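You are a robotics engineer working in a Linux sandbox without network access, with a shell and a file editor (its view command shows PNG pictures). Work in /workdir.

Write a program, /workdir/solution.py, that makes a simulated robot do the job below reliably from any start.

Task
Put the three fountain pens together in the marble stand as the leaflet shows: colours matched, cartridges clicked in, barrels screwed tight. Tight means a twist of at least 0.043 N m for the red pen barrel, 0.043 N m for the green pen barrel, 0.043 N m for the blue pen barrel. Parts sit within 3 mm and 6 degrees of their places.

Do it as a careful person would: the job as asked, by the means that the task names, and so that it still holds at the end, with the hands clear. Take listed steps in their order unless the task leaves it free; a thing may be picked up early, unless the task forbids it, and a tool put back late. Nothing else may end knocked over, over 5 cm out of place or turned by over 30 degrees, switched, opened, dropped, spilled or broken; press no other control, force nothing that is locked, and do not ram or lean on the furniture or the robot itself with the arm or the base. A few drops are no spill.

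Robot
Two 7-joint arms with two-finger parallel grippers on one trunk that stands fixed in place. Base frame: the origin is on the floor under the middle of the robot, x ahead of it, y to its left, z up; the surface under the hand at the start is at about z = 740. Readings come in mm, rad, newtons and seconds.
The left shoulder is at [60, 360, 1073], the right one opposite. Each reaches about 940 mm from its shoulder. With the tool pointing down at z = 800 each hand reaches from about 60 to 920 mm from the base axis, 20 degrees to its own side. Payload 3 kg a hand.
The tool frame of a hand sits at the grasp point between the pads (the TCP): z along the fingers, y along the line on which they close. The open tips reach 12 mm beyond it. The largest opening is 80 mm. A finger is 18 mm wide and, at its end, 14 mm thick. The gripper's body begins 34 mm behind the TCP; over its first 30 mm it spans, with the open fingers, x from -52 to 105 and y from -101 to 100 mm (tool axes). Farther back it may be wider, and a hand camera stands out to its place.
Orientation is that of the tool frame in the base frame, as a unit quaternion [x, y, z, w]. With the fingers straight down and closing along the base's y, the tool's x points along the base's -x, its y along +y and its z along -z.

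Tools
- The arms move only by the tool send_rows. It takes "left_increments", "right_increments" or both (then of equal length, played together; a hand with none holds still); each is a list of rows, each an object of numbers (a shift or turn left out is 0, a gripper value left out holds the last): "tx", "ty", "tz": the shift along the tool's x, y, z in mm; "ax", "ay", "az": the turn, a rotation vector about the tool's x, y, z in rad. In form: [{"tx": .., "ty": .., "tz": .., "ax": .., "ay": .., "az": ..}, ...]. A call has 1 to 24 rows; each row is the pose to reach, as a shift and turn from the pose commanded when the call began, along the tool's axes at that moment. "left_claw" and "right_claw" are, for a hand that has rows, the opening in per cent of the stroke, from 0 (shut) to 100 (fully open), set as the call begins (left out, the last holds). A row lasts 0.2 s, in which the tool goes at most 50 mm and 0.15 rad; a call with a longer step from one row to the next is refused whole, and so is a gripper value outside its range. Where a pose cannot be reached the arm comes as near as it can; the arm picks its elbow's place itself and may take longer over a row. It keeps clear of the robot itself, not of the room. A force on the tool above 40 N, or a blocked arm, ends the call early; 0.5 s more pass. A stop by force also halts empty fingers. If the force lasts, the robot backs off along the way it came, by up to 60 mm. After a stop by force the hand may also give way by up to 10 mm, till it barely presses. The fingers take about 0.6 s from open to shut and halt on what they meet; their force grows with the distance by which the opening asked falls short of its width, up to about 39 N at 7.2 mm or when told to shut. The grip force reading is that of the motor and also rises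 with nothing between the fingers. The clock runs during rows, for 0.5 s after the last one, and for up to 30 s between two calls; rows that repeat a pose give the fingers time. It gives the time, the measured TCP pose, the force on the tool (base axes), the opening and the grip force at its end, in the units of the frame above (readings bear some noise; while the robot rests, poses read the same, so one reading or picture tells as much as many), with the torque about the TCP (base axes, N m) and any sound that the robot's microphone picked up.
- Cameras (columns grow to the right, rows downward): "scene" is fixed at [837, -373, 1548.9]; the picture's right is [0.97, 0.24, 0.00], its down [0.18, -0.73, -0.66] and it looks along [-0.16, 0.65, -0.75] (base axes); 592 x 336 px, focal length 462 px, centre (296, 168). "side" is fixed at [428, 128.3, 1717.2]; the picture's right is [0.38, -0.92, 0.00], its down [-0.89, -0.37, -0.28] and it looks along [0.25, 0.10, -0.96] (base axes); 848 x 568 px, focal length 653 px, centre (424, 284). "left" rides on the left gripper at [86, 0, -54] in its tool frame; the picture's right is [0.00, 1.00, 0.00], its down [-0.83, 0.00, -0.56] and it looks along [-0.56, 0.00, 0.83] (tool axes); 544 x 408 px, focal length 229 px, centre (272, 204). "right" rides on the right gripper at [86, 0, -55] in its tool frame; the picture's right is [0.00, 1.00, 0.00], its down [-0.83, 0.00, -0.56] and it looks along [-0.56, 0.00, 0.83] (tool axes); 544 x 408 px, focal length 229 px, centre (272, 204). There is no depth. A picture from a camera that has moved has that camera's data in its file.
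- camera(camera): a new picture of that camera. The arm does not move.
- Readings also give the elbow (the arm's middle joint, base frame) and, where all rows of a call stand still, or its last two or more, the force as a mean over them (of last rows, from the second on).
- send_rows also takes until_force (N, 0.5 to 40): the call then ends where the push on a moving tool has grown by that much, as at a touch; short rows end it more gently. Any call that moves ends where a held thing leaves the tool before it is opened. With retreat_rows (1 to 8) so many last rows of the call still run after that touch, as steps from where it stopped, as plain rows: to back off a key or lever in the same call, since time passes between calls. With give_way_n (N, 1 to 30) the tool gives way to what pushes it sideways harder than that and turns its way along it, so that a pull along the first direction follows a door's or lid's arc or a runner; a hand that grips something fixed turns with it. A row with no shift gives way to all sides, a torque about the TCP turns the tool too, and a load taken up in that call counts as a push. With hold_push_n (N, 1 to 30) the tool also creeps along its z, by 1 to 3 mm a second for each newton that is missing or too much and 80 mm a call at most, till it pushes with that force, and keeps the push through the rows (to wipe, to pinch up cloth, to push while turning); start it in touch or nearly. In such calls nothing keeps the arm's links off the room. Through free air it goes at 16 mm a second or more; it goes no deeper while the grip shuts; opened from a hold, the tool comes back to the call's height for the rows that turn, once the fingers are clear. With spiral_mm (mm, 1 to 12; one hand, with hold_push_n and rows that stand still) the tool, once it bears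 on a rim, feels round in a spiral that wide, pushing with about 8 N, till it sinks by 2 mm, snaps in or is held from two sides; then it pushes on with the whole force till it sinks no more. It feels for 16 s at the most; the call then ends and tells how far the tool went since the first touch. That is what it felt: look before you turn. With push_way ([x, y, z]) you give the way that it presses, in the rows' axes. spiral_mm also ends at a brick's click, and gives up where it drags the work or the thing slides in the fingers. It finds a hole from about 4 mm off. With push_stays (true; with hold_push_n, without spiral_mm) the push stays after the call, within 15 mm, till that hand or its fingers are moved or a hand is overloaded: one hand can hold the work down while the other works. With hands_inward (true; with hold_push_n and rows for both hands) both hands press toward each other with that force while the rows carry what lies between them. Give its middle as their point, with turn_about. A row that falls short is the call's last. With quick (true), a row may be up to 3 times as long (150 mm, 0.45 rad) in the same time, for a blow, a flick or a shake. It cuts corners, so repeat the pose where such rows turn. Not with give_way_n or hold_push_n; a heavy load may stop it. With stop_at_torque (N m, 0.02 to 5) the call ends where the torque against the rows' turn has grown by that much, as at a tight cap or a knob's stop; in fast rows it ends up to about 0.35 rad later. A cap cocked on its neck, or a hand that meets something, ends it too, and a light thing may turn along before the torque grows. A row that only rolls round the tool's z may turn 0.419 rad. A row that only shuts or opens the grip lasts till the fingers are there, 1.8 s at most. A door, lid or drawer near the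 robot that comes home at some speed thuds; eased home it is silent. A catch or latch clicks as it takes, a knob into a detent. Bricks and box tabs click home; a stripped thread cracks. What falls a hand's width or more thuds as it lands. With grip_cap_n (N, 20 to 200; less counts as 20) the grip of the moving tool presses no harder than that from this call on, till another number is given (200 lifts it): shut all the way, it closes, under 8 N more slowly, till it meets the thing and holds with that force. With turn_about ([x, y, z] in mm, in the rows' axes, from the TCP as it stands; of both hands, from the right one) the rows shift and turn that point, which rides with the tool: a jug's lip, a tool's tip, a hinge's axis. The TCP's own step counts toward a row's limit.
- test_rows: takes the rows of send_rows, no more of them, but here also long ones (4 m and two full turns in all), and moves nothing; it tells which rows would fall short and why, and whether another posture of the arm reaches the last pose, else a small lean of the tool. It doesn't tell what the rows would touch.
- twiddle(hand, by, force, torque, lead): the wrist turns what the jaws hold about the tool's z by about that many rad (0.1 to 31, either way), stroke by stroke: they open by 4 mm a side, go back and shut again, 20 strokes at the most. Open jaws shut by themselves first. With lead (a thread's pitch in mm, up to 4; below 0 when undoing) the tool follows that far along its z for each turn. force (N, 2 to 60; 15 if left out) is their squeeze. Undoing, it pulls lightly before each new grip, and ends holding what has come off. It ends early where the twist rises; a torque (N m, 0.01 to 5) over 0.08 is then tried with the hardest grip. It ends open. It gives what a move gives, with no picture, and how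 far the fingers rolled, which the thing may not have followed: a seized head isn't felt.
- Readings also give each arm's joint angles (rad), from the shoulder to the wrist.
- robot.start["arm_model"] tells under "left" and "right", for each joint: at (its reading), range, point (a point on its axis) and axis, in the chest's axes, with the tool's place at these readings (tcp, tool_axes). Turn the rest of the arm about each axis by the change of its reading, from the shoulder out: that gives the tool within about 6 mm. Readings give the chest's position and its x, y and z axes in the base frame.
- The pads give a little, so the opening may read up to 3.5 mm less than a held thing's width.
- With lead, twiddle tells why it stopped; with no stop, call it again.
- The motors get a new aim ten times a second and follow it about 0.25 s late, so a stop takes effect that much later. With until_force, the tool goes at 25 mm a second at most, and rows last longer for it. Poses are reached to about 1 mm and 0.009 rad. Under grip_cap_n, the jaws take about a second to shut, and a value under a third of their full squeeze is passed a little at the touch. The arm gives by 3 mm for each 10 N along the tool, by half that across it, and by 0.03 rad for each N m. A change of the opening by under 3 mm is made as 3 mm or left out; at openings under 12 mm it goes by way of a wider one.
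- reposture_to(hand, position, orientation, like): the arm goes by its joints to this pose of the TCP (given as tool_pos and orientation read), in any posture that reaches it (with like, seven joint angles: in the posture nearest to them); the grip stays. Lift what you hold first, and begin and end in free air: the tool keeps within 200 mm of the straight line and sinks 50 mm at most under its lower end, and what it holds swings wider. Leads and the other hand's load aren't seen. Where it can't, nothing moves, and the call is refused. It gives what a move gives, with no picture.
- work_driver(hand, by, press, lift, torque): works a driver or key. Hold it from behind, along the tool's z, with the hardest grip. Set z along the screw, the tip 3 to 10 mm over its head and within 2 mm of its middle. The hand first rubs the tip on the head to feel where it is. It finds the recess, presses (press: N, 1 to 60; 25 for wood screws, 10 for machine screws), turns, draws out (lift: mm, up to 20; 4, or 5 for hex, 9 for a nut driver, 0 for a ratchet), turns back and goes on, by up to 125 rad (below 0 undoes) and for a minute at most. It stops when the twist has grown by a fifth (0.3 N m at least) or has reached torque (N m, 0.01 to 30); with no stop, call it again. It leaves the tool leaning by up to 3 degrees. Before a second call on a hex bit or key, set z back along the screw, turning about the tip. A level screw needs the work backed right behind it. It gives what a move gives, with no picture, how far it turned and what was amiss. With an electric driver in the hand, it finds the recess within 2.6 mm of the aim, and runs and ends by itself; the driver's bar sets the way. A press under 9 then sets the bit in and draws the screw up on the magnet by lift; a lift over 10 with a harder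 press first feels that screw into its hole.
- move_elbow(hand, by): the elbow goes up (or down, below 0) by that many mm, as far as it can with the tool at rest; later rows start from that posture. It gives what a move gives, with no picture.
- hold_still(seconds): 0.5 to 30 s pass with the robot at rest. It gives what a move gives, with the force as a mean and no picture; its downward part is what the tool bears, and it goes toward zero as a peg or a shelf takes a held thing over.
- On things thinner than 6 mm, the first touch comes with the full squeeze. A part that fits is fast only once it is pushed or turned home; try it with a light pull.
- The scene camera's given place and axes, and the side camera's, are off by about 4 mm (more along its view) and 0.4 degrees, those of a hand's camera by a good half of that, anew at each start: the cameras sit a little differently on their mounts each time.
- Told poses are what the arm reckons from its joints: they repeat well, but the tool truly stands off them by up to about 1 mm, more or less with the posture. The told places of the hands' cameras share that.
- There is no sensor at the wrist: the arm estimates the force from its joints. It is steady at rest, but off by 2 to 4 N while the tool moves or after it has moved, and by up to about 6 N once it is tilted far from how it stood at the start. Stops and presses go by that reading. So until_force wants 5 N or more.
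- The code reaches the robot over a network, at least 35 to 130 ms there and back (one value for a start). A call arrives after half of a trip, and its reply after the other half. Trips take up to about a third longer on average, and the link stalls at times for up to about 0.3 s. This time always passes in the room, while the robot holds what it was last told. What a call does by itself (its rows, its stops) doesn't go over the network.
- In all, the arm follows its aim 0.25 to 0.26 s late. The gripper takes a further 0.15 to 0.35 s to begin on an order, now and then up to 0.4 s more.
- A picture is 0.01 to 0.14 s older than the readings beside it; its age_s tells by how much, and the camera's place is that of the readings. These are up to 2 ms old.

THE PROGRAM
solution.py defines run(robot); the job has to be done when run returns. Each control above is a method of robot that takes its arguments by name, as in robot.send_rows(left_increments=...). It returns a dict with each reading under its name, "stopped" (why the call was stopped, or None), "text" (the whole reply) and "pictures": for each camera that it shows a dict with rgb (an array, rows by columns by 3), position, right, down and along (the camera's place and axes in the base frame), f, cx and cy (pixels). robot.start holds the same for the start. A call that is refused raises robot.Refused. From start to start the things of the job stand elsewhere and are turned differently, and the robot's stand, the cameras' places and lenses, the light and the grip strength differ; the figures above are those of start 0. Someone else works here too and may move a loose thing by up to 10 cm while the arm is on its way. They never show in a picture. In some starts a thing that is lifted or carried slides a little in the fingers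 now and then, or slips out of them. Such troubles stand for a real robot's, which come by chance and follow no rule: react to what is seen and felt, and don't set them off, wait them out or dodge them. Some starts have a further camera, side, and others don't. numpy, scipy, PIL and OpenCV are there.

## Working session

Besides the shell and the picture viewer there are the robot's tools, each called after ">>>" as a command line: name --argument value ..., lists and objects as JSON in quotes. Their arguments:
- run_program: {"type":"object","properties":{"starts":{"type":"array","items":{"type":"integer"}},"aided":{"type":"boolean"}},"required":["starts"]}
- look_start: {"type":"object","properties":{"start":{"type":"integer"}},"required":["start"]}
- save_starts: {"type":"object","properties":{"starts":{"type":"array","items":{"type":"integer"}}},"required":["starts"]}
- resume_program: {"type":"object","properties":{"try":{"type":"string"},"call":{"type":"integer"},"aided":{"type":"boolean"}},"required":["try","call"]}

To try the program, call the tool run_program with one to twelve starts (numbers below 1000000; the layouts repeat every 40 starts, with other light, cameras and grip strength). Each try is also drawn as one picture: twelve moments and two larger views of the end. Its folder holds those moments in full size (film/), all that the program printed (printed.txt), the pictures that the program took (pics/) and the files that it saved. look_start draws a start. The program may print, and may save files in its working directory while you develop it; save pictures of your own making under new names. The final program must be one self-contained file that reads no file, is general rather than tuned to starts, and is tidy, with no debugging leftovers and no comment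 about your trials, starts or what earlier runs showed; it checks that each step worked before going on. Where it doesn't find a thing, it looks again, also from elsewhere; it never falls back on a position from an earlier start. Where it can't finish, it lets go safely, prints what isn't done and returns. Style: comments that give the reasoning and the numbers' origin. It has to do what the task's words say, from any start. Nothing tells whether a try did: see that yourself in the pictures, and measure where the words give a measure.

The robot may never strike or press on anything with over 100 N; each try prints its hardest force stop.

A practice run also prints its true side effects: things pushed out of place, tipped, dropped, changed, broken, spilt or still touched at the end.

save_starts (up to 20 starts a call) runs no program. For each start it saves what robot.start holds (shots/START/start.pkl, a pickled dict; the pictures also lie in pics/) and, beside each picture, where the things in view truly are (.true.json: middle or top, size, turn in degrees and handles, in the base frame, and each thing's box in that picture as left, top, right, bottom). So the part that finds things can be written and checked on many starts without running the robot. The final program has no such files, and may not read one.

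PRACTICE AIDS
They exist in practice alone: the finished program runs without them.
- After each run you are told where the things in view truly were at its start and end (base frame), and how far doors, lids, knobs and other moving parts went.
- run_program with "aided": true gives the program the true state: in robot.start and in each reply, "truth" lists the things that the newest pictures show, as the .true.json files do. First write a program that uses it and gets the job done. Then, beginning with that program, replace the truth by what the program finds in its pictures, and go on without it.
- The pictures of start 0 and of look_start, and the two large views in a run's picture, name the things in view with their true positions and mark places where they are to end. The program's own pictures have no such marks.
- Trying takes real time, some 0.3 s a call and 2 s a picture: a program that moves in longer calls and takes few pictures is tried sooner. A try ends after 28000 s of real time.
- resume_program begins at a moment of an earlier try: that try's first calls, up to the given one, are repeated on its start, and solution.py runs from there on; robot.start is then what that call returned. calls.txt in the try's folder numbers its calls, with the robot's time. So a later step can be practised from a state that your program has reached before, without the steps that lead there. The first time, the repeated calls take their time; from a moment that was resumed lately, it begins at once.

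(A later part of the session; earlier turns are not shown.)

```bash
cd /workdir; wc -l src/* dev/*; cat src/a_head.py src/b_kit.py src/c_vision.py
```

```text
      92 src/a_head.py
      90 src/b_kit.py
     235 src/c_vision.py
     206 src/d_arm.py
     242 src/e_scene.py
     359 src/f_job.py
    8651 dev/a.png
       1 dev/build.sh
      25 dev/cal.pkl
      31 dev/col.py
       8 dev/common.py
      10 dev/data.py
      42 dev/kin.py
      14 dev/lay.py
      11 dev/lay2.py
      73 dev/lib0.py
   12736 dev/m.png
   13529 dev/m0.png
   13610 dev/m1.png
      23 dev/mont.py
      17 dev/ortho.py
      30 dev/shape.py
      34 dev/t.py
      87 dev/tail.py
      39 dev/vt.py
   50195 total
"""Assembles three fountain pens in their marble stand, in the leaflet's order.

All lengths are mm, angles rad, forces N, in the robot's base frame unless said otherwise.
"""
import copy
import itertools

import cv2
import numpy as np
from scipy.spatial.transform import Rotation

X, Y, UP = np.eye(3)
DEGREE = np.pi / 180
TABLE = 740.0                       # height of the work surface, from the task


class Trouble(Exception):
    """A step did not work out; the text says what was seen or felt."""


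# ---------------------------------------------------------------------------------------------
# Geometry

def turn(vector):
    return Rotation.from_rotvec(vector).as_matrix()


def turn_of(matrix):
    return Rotation.from_matrix(matrix).as_rotvec()


def norm(v):
    return float(np.linalg.norm(v))


def unit(v):
    return v / np.linalg.norm(v, axis=-1, keepdims=True)


def level(v):
    return v * [1, 1, 0]


def bearing(v):
    return np.arctan2(v[1], v[0])


def frame(z, x):
    """The axes with this z, and with x as near to the given one as can be."""
    z = unit(np.asarray(z, float))
    x = unit(x - z * (z @ x))
    return np.array([x, np.cross(z, x), z]).T


class Pose:
    """A place and three axes (the columns). a @ b is b, given in a's axes, in the outer ones."""

    def __init__(self, place, axes):
        self.place, self.axes = np.array(place, float), np.array(axes, float)

    def __matmul__(self, other):
        return other.put(self.carry(other.place), self.axes @ other.axes)

    def put(self, place, axes):
        twin = copy.copy(self)
        twin.place, twin.axes = place, axes
        return twin

    def shifted(self, shift):
        return self.put(self.place + shift, self.axes)

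    def inverse(self):
        return Pose(-self.place @ self.axes, self.axes.T)

    def carry(self, points):
        return self.place + points @ self.axes.T

    def local(self, points):
        return (points - self.place) @ self.axes

    @property
    def axis(self):
        return self.axes[:, 2]

    def at(self, along):
        return self.place + along * self.axis


def upright(place, spin=0.0):
    return Pose(place, turn(spin * UP))


# ---------------------------------------------------------------------------------------------
# The kit. Every part is round, so it is given by its radius along its axis. The axis runs from
# the nib's end to the barrel's, and 0 is the part's middle.

COLOURS = ('red', 'green', 'blue')              # the sockets' order along the stand's x
KINDS = ('section', 'cartridge', 'barrel')      # the leaflet's order
HALF_LENGTH = {'section': 31.0, 'cartridge': 30.0, 'barrel': 44.0}
RADIUS = {'section': 7.5, 'cartridge': 3.5, 'barrel': 7.5}
# The coloured stretch of each part, as (place on the axis, radius). Only this is looked for:
# gold, black and white change too much with the light and with what lies behind them.
PAINT = {
    'section': [(-11.0, 5.0), (5.0, 5.8), (5.0, 7.6), (17.0, 7.6)],
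    'cartridge': [(-23.0, 3.55), (30.0, 3.55), (30.0, 0.0)],
    'barrel': [(-43.0, 7.35), (14.0, 7.25), (30.0, 6.7), (43.0, 5.0)],
    'ring': [(0.0, 16.7), (1.0, 16.7), (8.0, 0.0)],
}
SOCKET_PITCH = 68.0
RING_HEIGHT = TABLE + 21.0          # the coloured rings lie on the marble
RIM_HEIGHT = TABLE + 62.0           # top of the brass sockets
RACK_HEIGHT = TABLE + 21.0          # cartridges stand 16 deep in it, barrels on pegs on it
# Height of each part's middle as it is laid out, and when it has been set into its pen.
LAID_OUT = {'section': TABLE + 21.3, 'cartridge': RACK_HEIGHT + 14.0, 'barrel': RACK_HEIGHT + 44.0}
SEATED = {'section': RIM_HEIGHT - 5.0, 'cartridge': RIM_HEIGHT + 44.0, 'barrel': RIM_HEIGHT + 61.0}
THREAD_TURNS, THREAD_PITCH = 4.0, 0.75          # from resting on the thread to the barrel's stop


class Thing(Pose):
    """A part or the stand: its middle, its axes (z is its own axis) and its coloured shapes."""

    def __init__(self, kind, colour, place, axes, sunk=0.0, pivot=0.0):
        super().__init__(place, axes)
        self.kind, self.colour = kind, colour
        self.sunk = sunk            # so much of its lower end is hidden in a hole
        self.pivot = pivot          # the place on its axis that it would tilt about

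    def __str__(self):
        return f'{self.colour} {self.kind}' if self.colour else self.kind

    @property
    def name(self):
        return self.kind, self.colour

    @property
    def stands(self):
        return self.axis[2] > 0.9

    def moved(self, step):
        """A copy that is shifted by step[:3] and turned by step[3:], along its own axes."""
        axes = self.axes @ turn(step[3:])
        return self.put(self.carry(step[:3] + self.pivot * UP) - self.pivot * axes[:, 2], axes)

    def shapes(self):
        """(colour, offset, profile) of each coloured shape."""
        if self.kind == 'stand':
            return [(c, X * SOCKET_PITCH * (i - 1), PAINT['ring']) for i, c in enumerate(COLOURS)]
        low = self.sunk - HALF_LENGTH[self.kind]
        profile = PAINT[self.kind]
        first = max(i for i, (s, _) in enumerate(profile) if i == 0 or s <= low)
        start = (max(low, profile[first][0]), profile[first][1])
        return [(self.colour, np.zeros(3), [start] + profile[first + 1:])]

    def balls(self):
        """Rows of (x, y, z, radius) that fill the thing, for keeping clear of it."""
        if self.kind == 'stand':    # a slab of 200 by 60 with three tubes of 16 across
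            local = [(x, y, 0, 0) for x in range(-100, 101, 10) for y in range(-30, 31, 10)]
            local += [(SOCKET_PITCH * i, 0, RIM_HEIGHT - RING_HEIGHT - z, 8)
                      for i in (-1, 0, 1) for z in range(7, 40, 6)]
        else:
            radius = RADIUS[self.kind]
            end = HALF_LENGTH[self.kind] - radius
            local = [(0, 0, s, radius) for s in np.linspace(-end, end, 13)]
        local = np.array(local, float)
        return np.column_stack([self.carry(local[:, :3]), local[:, 3]])


def laid_out(kind, colour, spin=0.0):
    """A part as it lies in the tray or stands in the rack, yet without its place on the table."""
    if kind == 'section':
        return Thing(kind, colour, LAID_OUT[kind] * UP, frame(turn(spin * UP) @ X, UP))
    sunk = max(RACK_HEIGHT - LAID_OUT[kind] + HALF_LENGTH[kind], 0.0)
    return Thing(kind, colour, LAID_OUT[kind] * UP, np.eye(3), sunk)


def seated(stand, kind, colour):
    """A part in its pen. The section is loose in its socket, so the pen tilts about the rim."""
    socket = stand.carry(X * SOCKET_PITCH * (COLOURS.index(colour) - 1))
    sunk = {'section': 36.0, 'cartridge': 12.0, 'barrel': 0.0}[kind]
    return Thing(kind, colour, level(socket) + SEATED[kind] * UP, np.eye(3), sunk, RIM_HEIGHT - SEATED[kind])


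# ---------------------------------------------------------------------------------------------
# Seeing

def sample(image, pixels):
    """The image's values at these points (pixel i has its middle at i + 0.5), 0 outside it."""
    flat = (pixels.reshape(-1, 2) - 0.5).astype(np.float32)
    rows = -(-len(flat) // 1024)    # cv2.remap takes maps of under 32768 a side
    grid = np.resize(flat, (rows, 1024, 2))
    values = cv2.remap(image, grid, None, cv2.INTER_LINEAR)
    return values.reshape(rows * 1024, -1)[:len(flat)].reshape(pixels.shape[:-1] + image.shape[2:])


class View:
    """One picture. mount is the camera's shift and turn off its told pose, in its own axes;
    it is shared by all pictures of that camera, so a calibration corrects earlier ones too.
    blinds holds the corners of boxes that block the sight."""

    def __init__(self, picture, mount, blinds=()):
        self.mount = mount
        self.told = Pose(picture['position'], np.transpose([picture[k] for k in ('right', 'down', 'along')]))
        self.focal = picture['f']
        self.centre = np.array([picture['cx'], picture['cy']])
        self.rgb = np.asarray(picture['rgb'], np.float32)
        # Ratios of the channels don't depend on brightness. Table, wood, marble and brass all
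        # lie near ln(R/G) + ln(B/G) = 0 with R >= G >= B; each tint runs from 0 at that band's
        # edge to 1 at the paint's own ratio. Adding 8 grey levels quiets the grain in the dark.
        log = np.log(cv2.GaussianBlur(self.rgb, (0, 0), 0.6) + 8.0)
        r, b = log[..., 0] - log[..., 1], log[..., 2] - log[..., 1]
        self.tint = {'red': np.clip((np.minimum(r + b, r) - 0.22) / 0.4, 0, 1),
                     'green': np.clip(np.minimum(-r, -b) / 0.35, 0, 1),
                     'blue': np.clip((np.minimum(b, b - r) - 0.02) / 0.3, 0, 1)}
        self.free = np.pad(np.ones(np.subtract(r.shape, 8), np.float32), 4)
        for corners in blinds:
            cv2.fillConvexPoly(self.free, cv2.convexHull(self.project(corners).astype(np.int32)), 0)

    def pose(self, step=np.zeros(6)):
        mount = self.mount + step
        return self.told @ Pose(mount[:3], turn(mount[3:]))

    def project(self, points, step=np.zeros(6)):
        local = self.pose(step).local(points)
        return self.centre + self.focal * local[..., :2] / np.maximum(local[..., 2:], 1e-3)

    def shows(self, pixels):
        return sample(self.free, pixels) > 0.99


def outline(profile, eye, spacing):
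    """Points on the edge of a round coloured shape seen from eye, both in the shape's axes,
    and beside each point one that lies a little inside the colour."""
    across = max(np.hypot(eye[0], eye[1]), 1e-6)

    def point(s, r, phi):
        phi = phi + bearing(eye)
        return np.stack(np.broadcast_arrays(r * np.cos(phi), r * np.sin(phi), s), -1)

    # Each band of the surface faces the eye within an angle +-seen around the eye's bearing.
    bands = list(zip(profile, profile[1:]))
    seen = [np.arccos(np.clip((r0 * (s1 - s0) + (r1 - r0) * (eye[2] - s0))
                              / max(across * (s1 - s0), 1e-9), -1, 1))
            for (s0, r0), (s1, r1) in bands]
    edge, along, inside = [], [], []
    for i, ((s0, r0), (s1, r1)) in enumerate(bands):
        if 0 < seen[i] < np.pi:     # the band's two flanks
            count = max(2, int((s1 - s0) / spacing))
            t = (np.arange(count) + 0.5) / count
            for phi in (seen[i], -seen[i]):
                s, r = s0 + t * (s1 - s0), r0 + t * (r1 - r0)
                edge.append(point(s, r, phi))
                along.append(point(s + 0.01 * (s1 - s0), r + 0.01 * (r1 - r0), phi))
                inside.append(point(s, r, 0.7 * phi))
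    for i, (s, r) in enumerate(profile):    # the arcs where a band in sight meets one that isn't
        below, above = ([0.0] + seen)[i], (seen + [0.0])[i]
        low, high = sorted((below, above))
        count = int(r * (high - low) / spacing + 0.5)
        step = sum(s == other for other, radius in profile if radius) > 1     # colour on both sides
        if count and not step:
            s_in, r_in = profile[i - 1 if below > above else i + 1]
            for side in (1, -1):
                phi = side * (low + (high - low) * (np.arange(count) + 0.5) / count)
                edge.append(point(s, r, phi))
                along.append(point(s, r, phi + 0.02))
                inside.append(point(s + 0.05 * (s_in - s), r + 0.05 * (r_in - r), phi))
    if not edge:
        return np.zeros((3, 0, 3))
    return np.array([np.concatenate(part) for part in (edge, along, inside)])


class Edges:
    """Where a view shows the edge of a thing's colour, searched across the expected outline."""

    def __init__(self, thing, view, reach):
        self.view = view
        eye = thing.local(view.pose().place)
        spacing = max(1.0, 1.5 * norm(eye) / view.focal)
        offsets = np.arange(-reach - 2.0, reach + 2.1, 0.5)
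        points, normals, found, self.expected = [], [], [], 0
        for colour, offset, profile in thing.shapes():
            local = outline(profile, eye - offset, spacing) + offset
            if not local.size:
                continue
            edge, along, inside = view.project(thing.carry(local))
            keep = view.shows(edge) & (np.abs(along - edge).sum(1) > 1e-6)
            if not keep.any():
                continue
            self.expected += keep.sum()
            edge, tangent = edge[keep], unit((along - edge)[keep])
            normal = tangent[:, ::-1] * [1, -1]
            normal *= np.where(((edge - inside[keep]) * normal).sum(1) < 0, -1, 1)[:, None]
            # The colour ends where the tint drops most, the nearer place winning a tie.
            tint = sample(view.tint[colour], edge[:, None] + offsets[:, None] * normal[:, None])
            drop = tint[:, :-8] - tint[:, 8:]
            steep = tint[:, 3:-5] - tint[:, 5:-3]
            best = np.argmax(drop + steep - 0.3 * np.abs(offsets[4:-4]) / reach, axis=1)
            good = drop[np.arange(len(best)), best] > 0.3
            rough = edge + offsets[4:-4][best, None] * normal
            # The tint's edge shifts with the background's brightness. The half-way mix of the
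            # two sides' colours doesn't, and the sum of the mix across the edge gives its place.
            cut = sample(view.rgb, rough[:, None] + np.linspace(-2.5, 2.5, 11)[:, None] * normal[:, None])
            inner, outer = cut[:, :2].mean(1), cut[:, -2:].mean(1)
            contrast = inner - outer
            mix = ((cut - outer[:, None]) * contrast[:, None]).sum(2) / ((contrast ** 2).sum(1)[:, None] + 1)
            shift = 0.5 * np.clip(mix[:, 2:-2], 0, 1).sum(1) - 1.75
            points.append(local[0][keep][good])
            normals.append(normal[good])
            found.append((rough + shift[:, None] * normal)[good])
        self.points, self.normals, self.found = (
            np.concatenate(a) if a else np.zeros((0, n))
            for a, n in ((points, 3), (normals, 2), (found, 2)))

    def misses(self, thing, camera_step=np.zeros(6)):
        """How many pixels the thing's outline lies outside each edge that was found."""
        pixels = self.view.project(thing.carry(self.points), camera_step)
        return ((pixels - self.found) * self.normals).sum(1)


def agreement(thing, views):
    """The share of the thing's outline that the views show within a pixel of where it should be."""
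    edges = [Edges(thing, view, 2.0) for view in views]
    hits = sum((np.abs(e.misses(thing)) < 1.0).sum() for e in edges)
    return hits / max(sum(e.expected for e in edges), 20)


def fit(things, leeways, views, mount_leeway=None, reaches=(7.0, 4.0, 2.0, 2.0)):
    """Moves the things till their outlines lie on the edges in the views. A leeway holds the
    likely error of each of the six numbers of Thing.moved. With mount_leeway, the mount of the
    views' camera is fitted along with them."""
    leeway = np.concatenate(list(leeways) + [np.full(6, 1e-9) if mount_leeway is None else mount_leeway])
    steps = np.zeros((len(things) + 1, 6))
    probe = np.diag([0.05] * 3 + [5e-4] * 3)
    for reach in reaches:
        edges = [(i, Edges(thing.moved(steps[i]), view, reach))
                 for i, thing in enumerate(things) for view in views]
        for _ in range(3):
            matrix = np.diag(leeway ** -2.0)
            pull = matrix @ steps.ravel()
            for i, edge in edges:
                if not len(edge.points):
                    continue
                now = things[i].moved(steps[i])
                miss = edge.misses(now)
                slope = np.zeros((len(miss), len(things) + 1, 6))
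                for k, nudge in enumerate(probe):
                    slope[:, i, k] = (edge.misses(things[i].moved(steps[i] + nudge)) - miss) / nudge[k]
                    if mount_leeway is not None:
                        slope[:, -1, k] = (edge.misses(now, nudge) - miss) / nudge[k]
                slope = slope.reshape(len(miss), -1)
                # Cauchy weights shed hidden and wrong edges. Neighbouring edge points err alike,
                # so each counts as if it were off by 1.5 pixels.
                weight = 1 / (1 + (miss / (0.3 * reach)) ** 2) / 1.5 ** 2
                matrix += slope.T @ (weight[:, None] * slope)
                pull += slope.T @ (weight * miss)
            change = -np.linalg.solve(matrix, pull).reshape(-1, 6)
            steps += change
            if mount_leeway is not None:
                views[0].mount += change[-1]
    return [thing.moved(step) for thing, step in zip(things, steps)]


def likeness(thing, places, views):
    """For each of the places: how much more the thing's colour shows inside its outline than
    beside it if it stood there. It is the mean over the views that show the place, of which
    there must be two if there are two views."""
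    scores, shown = [], []
    for view in views:
        inner, outer = [], []
        for colour, offset, profile in thing.shapes():
            middles = places + thing.axes @ offset
            (s0, r0), (s1, _) = profile[0], profile[-1]
            if thing.kind == 'stand':
                around = np.array([turn(UP * a)[:, 0] for a in np.arange(8) * np.pi / 4])
                inside, beside = (middles[:, None] + r * around for r in (r0 - 3.0, r0 + 5.0))
            else:
                inside = middles[:, None] + np.linspace(s0 + 2, s1 - 2, 6)[:, None] * thing.axis
                aside = unit(np.cross(thing.axis, inside - view.pose().place) + 1e-9)
                aside *= RADIUS[thing.kind] + 3.0
                ends = middles[:, None] + np.array([s0 - 9.0, s1 + 9.0])[:, None] * thing.axis
                beside = np.concatenate([inside + aside, inside - aside, ends, ends], axis=1)
            inner.append(sample(view.tint[colour], view.project(inside)).mean(1))
            outer.append(sample(view.tint[colour], view.project(beside)).mean(1))
        scores.append(np.mean(inner, 0) - np.mean(outer, 0) - np.std(inner, 0))
        shown.append(view.shows(view.project(places)))
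    count = np.sum(shown, axis=0)
    return np.sum(np.multiply(scores, shown), axis=0) / np.maximum(count, 1) * (count >= min(2, len(views)))


def search(poses, views, middle, span, count=6):
    """The likeliest few places, within span of middle, for a thing in one of these poses.
    Each pose is a Thing at the right height. Drawings on the leaflet fall away where there
    are two views, as they don't lie at that height in both."""
    steps = np.arange(-span, span, 2.5)
    grid = np.stack(np.meshgrid(steps + middle[0], steps + middle[1], [0.0]), -1).reshape(-1, 3)
    colour, _, profile = poses[0].shapes()[len(poses[0].shapes()) // 2]
    near = [cv2.dilate(view.tint[colour], np.ones((15, 15) if poses[0].kind == 'stand' else (3, 3)))
            for view in views]
    core = (profile[0][0] + profile[-1][0]) / 2
    found, spots = [], {}
    for pose in poses:
        height = round(pose.at(core)[2], 1)
        if height not in spots:     # only where the middle of its colour falls on that colour
            hits = sum(sample(image, view.project(grid + height * UP)) > 0.5
                       for image, view in zip(near, views))
            spots[height] = grid[hits >= min(2, len(views))] + height * UP
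        if len(spots[height]):
            places = spots[height] - core * pose.axis
            score = likeness(pose, places, views)
            found += [(score[i], pose, places[i]) for i in np.argsort(-score)[:40] if score[i] > 0.2]
    best = []
    for score, pose, place in sorted(found, key=lambda item: -item[0]):
        if len(best) < count and all(norm(place - b.place) > 8 or pose.axis @ b.axis < 0 for b in best):
            best.append(pose.put(place, pose.axes))
    return best
```

```bash
cd /workdir; cat src/d_arm.py src/e_scene.py
```

```text
# ---------------------------------------------------------------------------------------------
# The arms

PAD = 3.4                           # the pads' middle lies so far beyond the TCP
TIP = 12.0                          # and their ends so far
ROW_KEYS = ('tx', 'ty', 'tz', 'ax', 'ay', 'az')
ROW_SHIFT, ROW_TURN = 40.0, 0.145   # just under what send_rows allows a row
TOUCH = 8.0                         # above the 2 to 6 N by which the force reading may be off


def hand_boxes(opening):
    """The hand as boxes (low corner, high corner) in tool axes. The first five are in sight of
    its camera."""
    boxes = []
    for side in (1, -1):
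        inner = side * opening / 2
        boxes += [[(-9, inner, -10), (9, inner + side * 14, TIP)],          # finger's end
                  [(-10.5, inner, -34), (10.5, inner + side * 27, -10)]]    # finger's root
    boxes += [[(-22, -101, -50), (22, 101, -34)], [(-32, -101, -100), (32, 101, -50)],  # body
              [(-52, -15, -85), (-28, 15, -47)], [(30, -17, -100), (115, 17, -45)],     # plug, camera
              [(-55, -55, -250), (55, 55, -100)]]                                       # wrist
    return np.sort(np.array(boxes, float), axis=1)


def corners(boxes):
    return np.array([list(itertools.product(*box.T)) for box in boxes])


def clearance(pose, opening, balls):
    """The narrowest gap between a hand at this pose and the balls."""
    boxes = hand_boxes(opening)
    points = pose.local(balls[:, :3])[:, None]
    outside = np.maximum(np.maximum(boxes[:, 0] - points, points - boxes[:, 1]), 0)
    return np.min(np.linalg.norm(outside, axis=2) - balls[:, 3:], initial=1000.0)


def grasp(along, pitch, spin=0.0, depth=PAD):
    """The tool's pose in a part's axes, with the pads at that place on its axis. At pitch 0 the
    hand comes over the part's upper end; at 90 degrees it comes from the side, along the part's
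    x turned by spin, with its camera toward the nib's end."""
    axes = turn(spin * UP) @ np.diag([-1.0, 1.0, -1.0]) @ turn(-pitch * Y)
    return Pose(along * UP - depth * axes[:, 2], axes)


class Arm:
    """One arm with its hand and camera. Every move is reckoned from the measured pose, so the
    small gap between that and the commanded one never adds up."""

    def __init__(self, robot, hand):
        self.robot, self.hand = robot, hand
        model = robot.start['arm_model'][hand]
        chest = Pose(robot.start['chest position'], np.transpose(robot.start['chest axes']))
        self.zero, self.limits = np.array(model['at']), np.array(model['range']).T
        self.points = chest.carry(np.array(model['point']))
        self.directions = unit(np.array(model['axis']) @ chest.axes.T)
        tool = np.transpose(model['tool_axes'])
        self.tool = chest @ Pose(model['tcp'], frame(tool[:, 2], tool[:, 0]))
        self.shoulder = self.points[1]
        self.side = np.sign(self.shoulder[1])
        self.mount = np.zeros(6)
        self.calibrated = False
        self.hold = None            # the part in the fingers, in tool axes
        self.read(robot.start)

    def __str__(self):
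        return f'{self.hand} hand'

    def read(self, reply):
        axes = Rotation.from_quat(reply[f'{self.hand}_orientation']).as_matrix()
        self.pose = Pose(reply[f'{self.hand}_tool_pos'], axes)
        self.joints = np.array(reply[f'{self.hand}_joint angles'])
        self.force = np.array(reply[f'{self.hand}_force'])
        self.opening = reply[f'{self.hand}_grip_width']
        self.stopped, self.text = reply['stopped'], reply['text']

    def call(self, control, **arguments):
        try:
            self.read(getattr(self.robot, control)(**arguments))
        except self.robot.Refused as refusal:
            raise Trouble(f'the {self} could not move: {refusal}') from None

    def outward(self, place):
        return unit(level(place - self.shoulder))

    # Kinematics

    def forward(self, joints):
        """For rows of joint angles: the TCP's place and axes, and each joint's point and axis."""
        axes, shift = np.tile(np.eye(3), (len(joints), 1, 1)), np.zeros((len(joints), 3))
        points, directions = [], []
        for i in range(7):
            points.append(axes @ self.points[i] + shift)
            directions.append(axes @ self.directions[i])
            spin = turn(directions[i] * (joints[:, i:i + 1] - self.zero[i]))
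            axes = spin @ axes
            shift = np.einsum('nij,nj->ni', spin, shift - points[i]) + points[i]
        return (axes @ self.tool.place + shift, axes @ self.tool.axes,
                np.stack(points, 1), np.stack(directions, 1))

    def postures(self, poses, guess=None):
        """Joint angles for each pose, and what each posture costs: infinite where the pose is out
        of reach, and rising as the elbow straightens or a joint nears its stop."""
        places, axes = np.array([p.place for p in poses]), np.array([p.axes for p in poses])
        if guess is None:           # elbow up, facing the place, the hand rolled to suit
            guess = np.tile([0.0, 0.3, 0.0, 1.8, 0.0, 1.0, 0.0], (len(poses), 1))
            guess[:, 0] = bearing((places - self.shoulder).T) * self.directions[0, 2]
            rest = Rotation.from_matrix(self.forward(guess)[1].transpose(0, 2, 1) @ axes).as_quat()
            guess[:, 6] = 2 * np.arctan2(rest[:, 2], rest[:, 3]) * np.sign(self.directions[6] @ self.tool.axis)
        joints = np.array(guess, float)
        # The spare freedom tips the elbow a little toward the other arm, away from any side wall.
        # The arms' joints count as mirror images, so one angle of the third joint suits both.
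        tipped = -0.2
        for step in range(50):
            place, now, points, directions = self.forward(joints)
            miss = np.hstack([places - place, 200 * turn_of(axes @ now.transpose(0, 2, 1))])
            error = np.linalg.norm(miss, axis=1)
            slope = np.concatenate([np.cross(directions, place[:, None] - points), 200 * directions], 2)
            wish = 900.0 * (step < 40) * np.eye(7)[2]
            matrix = slope @ slope.transpose(0, 2, 1) + np.diag(wish) + np.eye(7) * (10 + 3 * error[:, None, None])
            pull = np.einsum('nij,nj->ni', slope, miss) + wish * (tipped - joints)
            change = np.linalg.solve(matrix, pull[..., None])[..., 0]
            joints += change * 0.3 / np.maximum(np.abs(change).max(1, keepdims=True), 0.3)
            joints[:, 3] = np.maximum(joints[:, 3], 0.6)    # the arm is straight at 0.47
        middle = self.limits.mean(0)
        joints = (joints - middle + np.pi) % (2 * np.pi) + middle - np.pi
        room = np.minimum(joints - self.limits[0], self.limits[1] - joints).min(1)
        # At an elbow angle of 0.8 the arm has 10 mm left, more than the model is off by.
        cost = 10 * np.maximum(1.2 - joints[:, 3], 0) + 10 * np.maximum(0.35 - room, 0)
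        return joints, np.where((error < 1) & (room > 0.12) & (joints[:, 3] > 0.8), cost, np.inf)

    # Moves

    def follow(self, poses, **options):
        """Sends the poses as rows, in as many calls as it takes. True if nothing stopped it."""
        for first in range(0, len(poses), 24):
            steps = [self.pose.inverse() @ pose for pose in poses[first:first + 24]]
            rows = [dict(zip(ROW_KEYS, map(float, [*s.place, *turn_of(s.axes)]))) for s in steps]
            self.call('send_rows', **{f'{self.hand}_increments': rows}, **options)
            if self.stopped:
                return False
        return True

    def line(self, goal, step=ROW_SHIFT):
        shift, spin = goal.place - self.pose.place, turn_of(goal.axes @ self.pose.axes.T)
        count = int(max(norm(shift) / step, norm(spin) / ROW_TURN)) + 1
        return [Pose(self.pose.place + t * shift, turn(t * spin) @ self.pose.axes)
                for t in np.arange(1, count + 1) / count]

    def move(self, goal, step=ROW_SHIFT):
        if not self.follow(self.line(goal, step)):
            raise Trouble(f'the {self} was stopped: {self.stopped}')

    def feel(self, goal, step=ROW_SHIFT):
        """Goes straight toward the goal till it touches something. Returns the way left."""
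        self.follow(self.line(goal, step), until_force=TOUCH)
        return norm(goal.place - self.pose.place)

    def settle(self, goal):
        """The arm ends a move up to a millimetre off; going for the rest halves that."""
        for _ in range(2):
            if norm(goal.place - self.pose.place) > 0.4:
                self.move(goal)

    def grip(self, opening):
        self.follow([self.pose], **{f'{self.hand}_claw': opening / 0.8})

    def reposture(self, goal, joints):
        self.call('reposture_to', hand=self.hand, position=goal.place.tolist(), like=joints.tolist(),
                  orientation=Rotation.from_matrix(goal.axes).as_quat().tolist())
        if self.stopped:
            raise Trouble(f'the {self} was stopped: {self.stopped}')

    def lowest(self, pose):
        """The height of the lowest point of the hand and of what it holds, at that pose."""
        low = pose.carry(corners(hand_boxes(30.0)))[..., 2].min()
        if self.hold:
            balls = (pose @ self.hold).balls()
            low = min(low, (balls[:, 2] - balls[:, 3]).min())
        return low

    def above(self, pose, floor):
        return pose.shifted(max(floor - self.lowest(pose), 0) * UP)

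    def travel(self, goal, floor):
        """Goes to a pose in free air, staying above the floor. It goes by its joints, as rows let
        the elbow wander, and in stretches short enough to stay near the straight line."""
        (last,), (cost,) = self.postures([goal])
        if np.isinf(cost):
            raise Trouble(f'the {self} cannot reach {goal.place.round()}')
        if self.lowest(self.pose) < floor - 5:
            self.move(self.above(self.pose, floor))
        shift, change = goal.place - self.pose.place, last - self.joints
        count = int(max(norm(shift) / 220, np.abs(change[:6]).max() / 0.9, abs(change[6]) / 1.6)) + 1
        shares = np.arange(1, count + 1) / count
        blend = self.joints + shares[:, None] * change
        poses = [self.above(Pose(self.pose.place + t * shift, axes), floor)
                 for t, axes in zip(shares[:-1], self.forward(blend)[1])] + [goal]
        for pose, joints, cost in zip(poses, *self.postures(poses, blend)):
            if np.isfinite(cost) or pose is goal:
                self.reposture(pose, last if pose is goal else joints)

    def look(self):
        picture = self.robot.camera(camera=self.hand)['pictures'][self.hand]
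        return View(picture, self.mount, self.pose.carry(corners(hand_boxes(self.opening)[:5])))


# ---------------------------------------------------------------------------------------------
# Where things are

FIXED = 1e-6                        # leeway of a number that is not to be fitted
MOUNT_LEEWAY = np.array([2.5] * 3 + [0.005] * 3)    # a hand camera's error, from the task


def leeway(thing):
    """A thing at rest may be anywhere on its support, but its height and tilt are known."""
    if thing.kind == 'stand':
        return np.array([9, 9, 0.3, 0.002, 0.002, 0.1])
    if thing.pivot:                 # in a pen, which has some play in its socket
        return np.array([1, 1, 1.5, 0.04, 0.04, FIXED])
    if thing.stands:
        return np.array([9, 9, 0.7, 0.01, 0.01, FIXED])
    return np.array([0.7, 9, 9, 0.2, 0.01, FIXED])


def confirm(thing, views):
    """The thing fitted to the views, or None if they don't show it about there. Its outline is
    never all in sight, but a wrong match covers less than half of it or is no match in colour."""
    seen, = fit([thing], [leeway(thing)], views)
    good = agreement(seen, views) > 0.45 and likeness(seen, seen.place[None], views)[0] > 0.25
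    return seen if good else None


def find(poses, views, middle, span):
    """The things in one of these poses that the views show within span of middle, best first."""
    found = [confirm(guess, views) for guess in search(poses, views, middle, span)]
    return sorted(filter(None, found), key=lambda thing: -agreement(thing, views))


def stand_poses():
    return [Thing('stand', None, RING_HEIGHT * UP, turn(a * DEGREE * UP)) for a in range(0, 360, 4)]


def part_poses(kind, colour):
    spins = range(0, 360, 10) if kind == 'section' else [0]
    return [laid_out(kind, colour, a * DEGREE) for a in spins]


class Scene:
    """What is known of the stand and the parts."""

    def __init__(self):
        self.stand = None
        self.loose = {}             # name: Thing
        self.homes = {}             # name: balls for the piece of rack that it was taken from
        self.seated = set()         # names of the parts that sit in their pens

    def seat(self, name):
        return seated(self.stand, *name)

    def things(self):
        return [self.stand, *self.loose.values(), *map(self.seat, self.seated)] if self.stand else []

    def note(self, part):
        self.loose[part.name] = part
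        if part.stands:
            patch = [(x, y, RACK_HEIGHT, 0) for x in range(-25, 26, 10) for y in range(-25, 26, 10)]
            peg = [(0, 0, RACK_HEIGHT + z, 4) for z in range(0, 45, 6) if part.kind == 'barrel']
            self.homes[part.name] = np.array(patch + peg) + [*level(part.place), 0]

    def balls(self, part):
        """Everything that a hand at this part has to keep clear of: not the part and what it stands in."""
        balls = np.vstack([t.balls() for t in self.things() if t.name != part.name] + list(self.homes.values()))
        return balls[np.hypot(*(balls[:, :2] - part.place[:2]).T) > 6 * part.stands]

    def floor(self):
        """The height above which a hand may travel: 20 over the barrels or the tallest pen."""
        tops = [SEATED[kind] + HALF_LENGTH[kind] for kind, _ in self.seated]
        return max(tops + [LAID_OUT['barrel'] + HALF_LENGTH['barrel']]) + 20

    def adopt(self, views):
        """Looks for the parts that are missing from self.loose. Barrels come first, since a
        stretch of one can pass for a smaller part of its colour."""
        for name in itertools.product(KINDS[::-1], COLOURS):
            if name in self.loose or name in self.seated:
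                continue
            others = [thing for thing in self.things() if thing.colour == name[1]]
            for part in find(part_poses(*name), views, self.stand.place, 560):
                if all(norm(level(part.place - other.place)) > 20 for other in others):
                    self.note(part)
                    break


# ---------------------------------------------------------------------------------------------
# Choosing how to hold things

OPENING = 26.0                      # 5 mm of room on each side of the thickest part
SPINS = np.arange(0, 360, 15) * DEGREE
# A hand that leans outward reaches farther: its wrist lies 200 mm behind the TCP.
PITCHES = np.array([0, 12, 24, 36, 48, -12, -24, -36, -48]) * DEGREE
SIDEWAYS = 90 * DEGREE
# Places for a grip from the side. The section's middle one is its thick step, between the tray's
# ribs; the low ones leave 3 mm between two hands' fingers, which are 18 wide.
MIDDLE_GRIP = {'section': 10.0, 'cartridge': 0.0, 'barrel': 5.0}
LOW_GRIP = {'section': -11.0, 'cartridge': -21.0, 'barrel': -25.0}


def top_grip(kind, pitch):
    """Where the pads go for a grip over the upper end: on a cartridge high enough for the hand's
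    body to pass over the pens, on a barrel below its taper, on a section as low as the socket's
    rim allows (2.5 above it, which is 5 above the section's middle)."""
    if kind == 'section':
        return 7.5 + (TIP - PAD) * np.cos(pitch) + 9 * abs(np.sin(pitch))
    return {'cartridge': 24.0, 'barrel': 25.0}[kind]


def lean_cost(pitch):
    return abs(pitch) / (16 * DEGREE) + 0.5 * (pitch < 0)


def rate(scene, arm, part, poses, rise=None):
    """What each of these tool poses at the part costs; infinite if the arm can't get there, or
    straight up from there by rise (by default, till the part is above the floor)."""
    rise = scene.floor() - part.balls()[:, 2].min() + RADIUS[part.kind] if rise is None else rise
    costs = arm.postures(poses + [pose.shifted(rise * UP) for pose in poses])[1].reshape(2, -1).max(0)
    balls, hand = scene.balls(part), corners(hand_boxes(OPENING))
    for i in np.flatnonzero(np.isfinite(costs)):
        points = poses[i].carry(hand)
        gap = min(clearance(poses[i], OPENING, balls), points[4:, :, 2].min() - RACK_HEIGHT)
        # The leaflet stands behind the kit, so the hand should not jut out farther than its wrist.
        jut = ((points - poses[i].place) @ arm.outward(part.place)).max() - 55
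        costs[i] += max(12 - gap, 0) / 2 + max(jut, 0) / 25 if gap > 2 else np.inf
    return costs


def best_seat(scene, arm, name, hold):
    """(cost, tool pose) of the best way to set a part that is held like this into its pen."""
    seat = scene.seat(name)
    poses = [upright(seat.place, spin) @ hold.inverse() for spin in SPINS]
    costs = rate(scene, arm, seat, poses)
    return costs.min(), poses[costs.argmin()]


def pitch_costs(scene, arm, name):
    return {pitch: best_seat(scene, arm, name, grasp(top_grip(name[0], pitch), pitch).inverse())[0]
            + lean_cost(pitch) for pitch in PITCHES}


def pick_options(scene, part):
    """(cost, pitch, grasp) of the ways to take a part from above."""
    if part.stands:
        return [(0.0, pitch, grasp(top_grip(part.kind, pitch), pitch, spin))
                for pitch in PITCHES for spin in SPINS]
    # A wall may stand just beyond a part that lies far off the stand, so there the hand, which is
    # 200 wide, rolls toward the stand.
    off = part.local(scene.stand.place)[1]
    wish = 10 * np.sign(off) * (abs(off) > 150)
    options = []
    for way, lean, roll in itertools.product((1, -1), (0, 12, -12, 24, -24), (0, 10, -10, 20, -20)):
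        pitch, spin = way * (SIDEWAYS + lean * DEGREE), (90 + 90 * way + roll) * DEGREE
        along = MIDDLE_GRIP[part.kind]
        # The fingers' lowest corner stays 1 over the table, or 2 under a part that lies in the tray.
        room = min(part.place[2] - TABLE - 1, RADIUS[part.kind] + 2)
        pose = part @ grasp(along, pitch, spin)
        short = part.place[2] - room - pose.carry(corners(hand_boxes(OPENING)[:4]))[..., 2].min()
        depth = PAD + max(short, 0) / abs(pose.axis[2])
        if depth < TIP - 1.5:
            cost = abs(lean) / 10 + abs(roll - wish) / 4 + 2 * (way < 0) + (depth - PAD) / 4
            options.append((cost, pitch, grasp(along, pitch, spin, depth)))
    return options


def plan_fetch(scene, arms, part):
    """Who picks the part, with which grasp, and who sets it in. The first arm is preferred."""
    options = pick_options(scene, part)
    seats = {arm: pitch_costs(scene, arm, part.name) for arm in arms}
    plans = []
    for picker in arms:
        costs = rate(scene, picker, part, [part @ way for _, _, way in options])
        for (cost, pitch, way), reach, setter in (
                (o, c, s) for o, c in zip(options, costs) for s in arms):
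            if picker is setter and part.stands:
                cost += seats[setter][pitch]
            else:                   # it has to change hands, which is worth a long detour to avoid
                cost += min(seats[setter].values()) + 10 + 10 * (picker is not setter)
            plans.append((cost + reach + 5 * (setter is not arms[0]), picker, way, setter))
    cost, picker, way, setter = min(plans, key=lambda plan: plan[0])
    if np.isinf(cost):
        raise Trouble(f'no hand can bring the {part} to its socket')
    return picker, way, setter


def plan_stroke(scene, arms, colour):
    """The arm and the grasps, in the barrel's axes, of one clockwise stroke about the pen. It is
    as long as reach and room allow, up to 135 degrees, which keeps the camera off the leaflet."""
    barrel, plans = scene.seat(('barrel', colour)), []
    for arm, pitch in itertools.product(arms, PITCHES):
        ring = [grasp(top_grip('barrel', pitch) - 1, pitch, -a * DEGREE) for a in np.arange(0, 360, 7.5)]
        costs = np.tile(rate(scene, arm, barrel, [barrel @ way for way in ring], rise=40), 2)
        for first, count in itertools.product(range(len(ring)), range(5, 20)):
            cost = costs[first:first + count].mean() + lean_cost(pitch) + 60 / count
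            plans.append((cost + 5 * (arm is not arms[0]), arm, (2 * ring)[first:first + count]))
    cost, arm, stroke = min(plans, key=lambda plan: plan[0])
    if np.isinf(cost):
        raise Trouble(f'no hand can turn the {barrel}')
    return arm, stroke


def facing_grasp(hold, along, pitch):
    """A grasp, in the held part's axes, that comes from the side away from the holding hand."""
    holder_pitch = hold.inverse().axis[0]
    return grasp(along, pitch, np.pi * ((holder_pitch > -0.01) == (pitch >= 0)))


def next_grasp(giver, grips):
    """The first of the grips (along, pitch) that leaves 2 mm between the two hands, and its grasp."""
    grid = np.array(list(itertools.product(np.linspace(0, 1, 7), repeat=3)))
    points = np.vstack([low + grid * (high - low) for low, high in hand_boxes(giver.opening)])
    balls = np.column_stack([points, np.zeros(len(points))])
    for grip in grips:
        way = facing_grasp(giver.hold, *grip)
        if clearance(giver.hold @ way, OPENING, balls) > 2:
            return grip, way
    raise Trouble(f'there is no room for a second hand on the {giver.hold}')


def plan_meeting(scene, giver, taker, way):
    """The giver's pose for a hand-over: the part upright over the kit, so that nothing can fall
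    off the table, and each hand on its own side. Where the giver is already will do best."""
    middle = np.mean([thing.place for thing in scene.things()], axis=0)
    height = scene.floor() + 140    # a camera hangs 115 below a hand that points sideways
    flipped = giver.hold.inverse().axis[0] <= -0.01
    poses, costs = [], []
    for x, y, yaw in itertools.product(range(480, 801, 40), range(-320, 321, 40), (0, -20, 20, -40, 40)):
        spin = (yaw - 90 * giver.side + 180 * flipped) * DEGREE
        pose = upright([x, y, height], spin) @ giver.hold.inverse()
        stays = norm(pose.place - giver.pose.place) < 15 and norm(pose.axes - giver.pose.axes) < 0.2
        poses.append(giver.pose if stays else pose)
        costs.append(norm(level(pose.place - middle)) / 50 + abs(yaw) / 20 - 20 * stays)
    takes = [pose @ giver.hold @ way for pose in poses]
    over = [pose @ giver.hold @ facing_grasp(giver.hold, 30.0, 0.0) for pose in poses]
    costs = (np.array(costs) + giver.postures(poses)[1] + taker.postures(takes)[1]
             + taker.postures([pose.shifted(-80 * pose.axis) for pose in takes])[1]
             + np.minimum(giver.postures(over)[1], 5))
    if np.isinf(costs.min()):
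        raise Trouble('the hands cannot meet')
    return poses[costs.argmin()]
```

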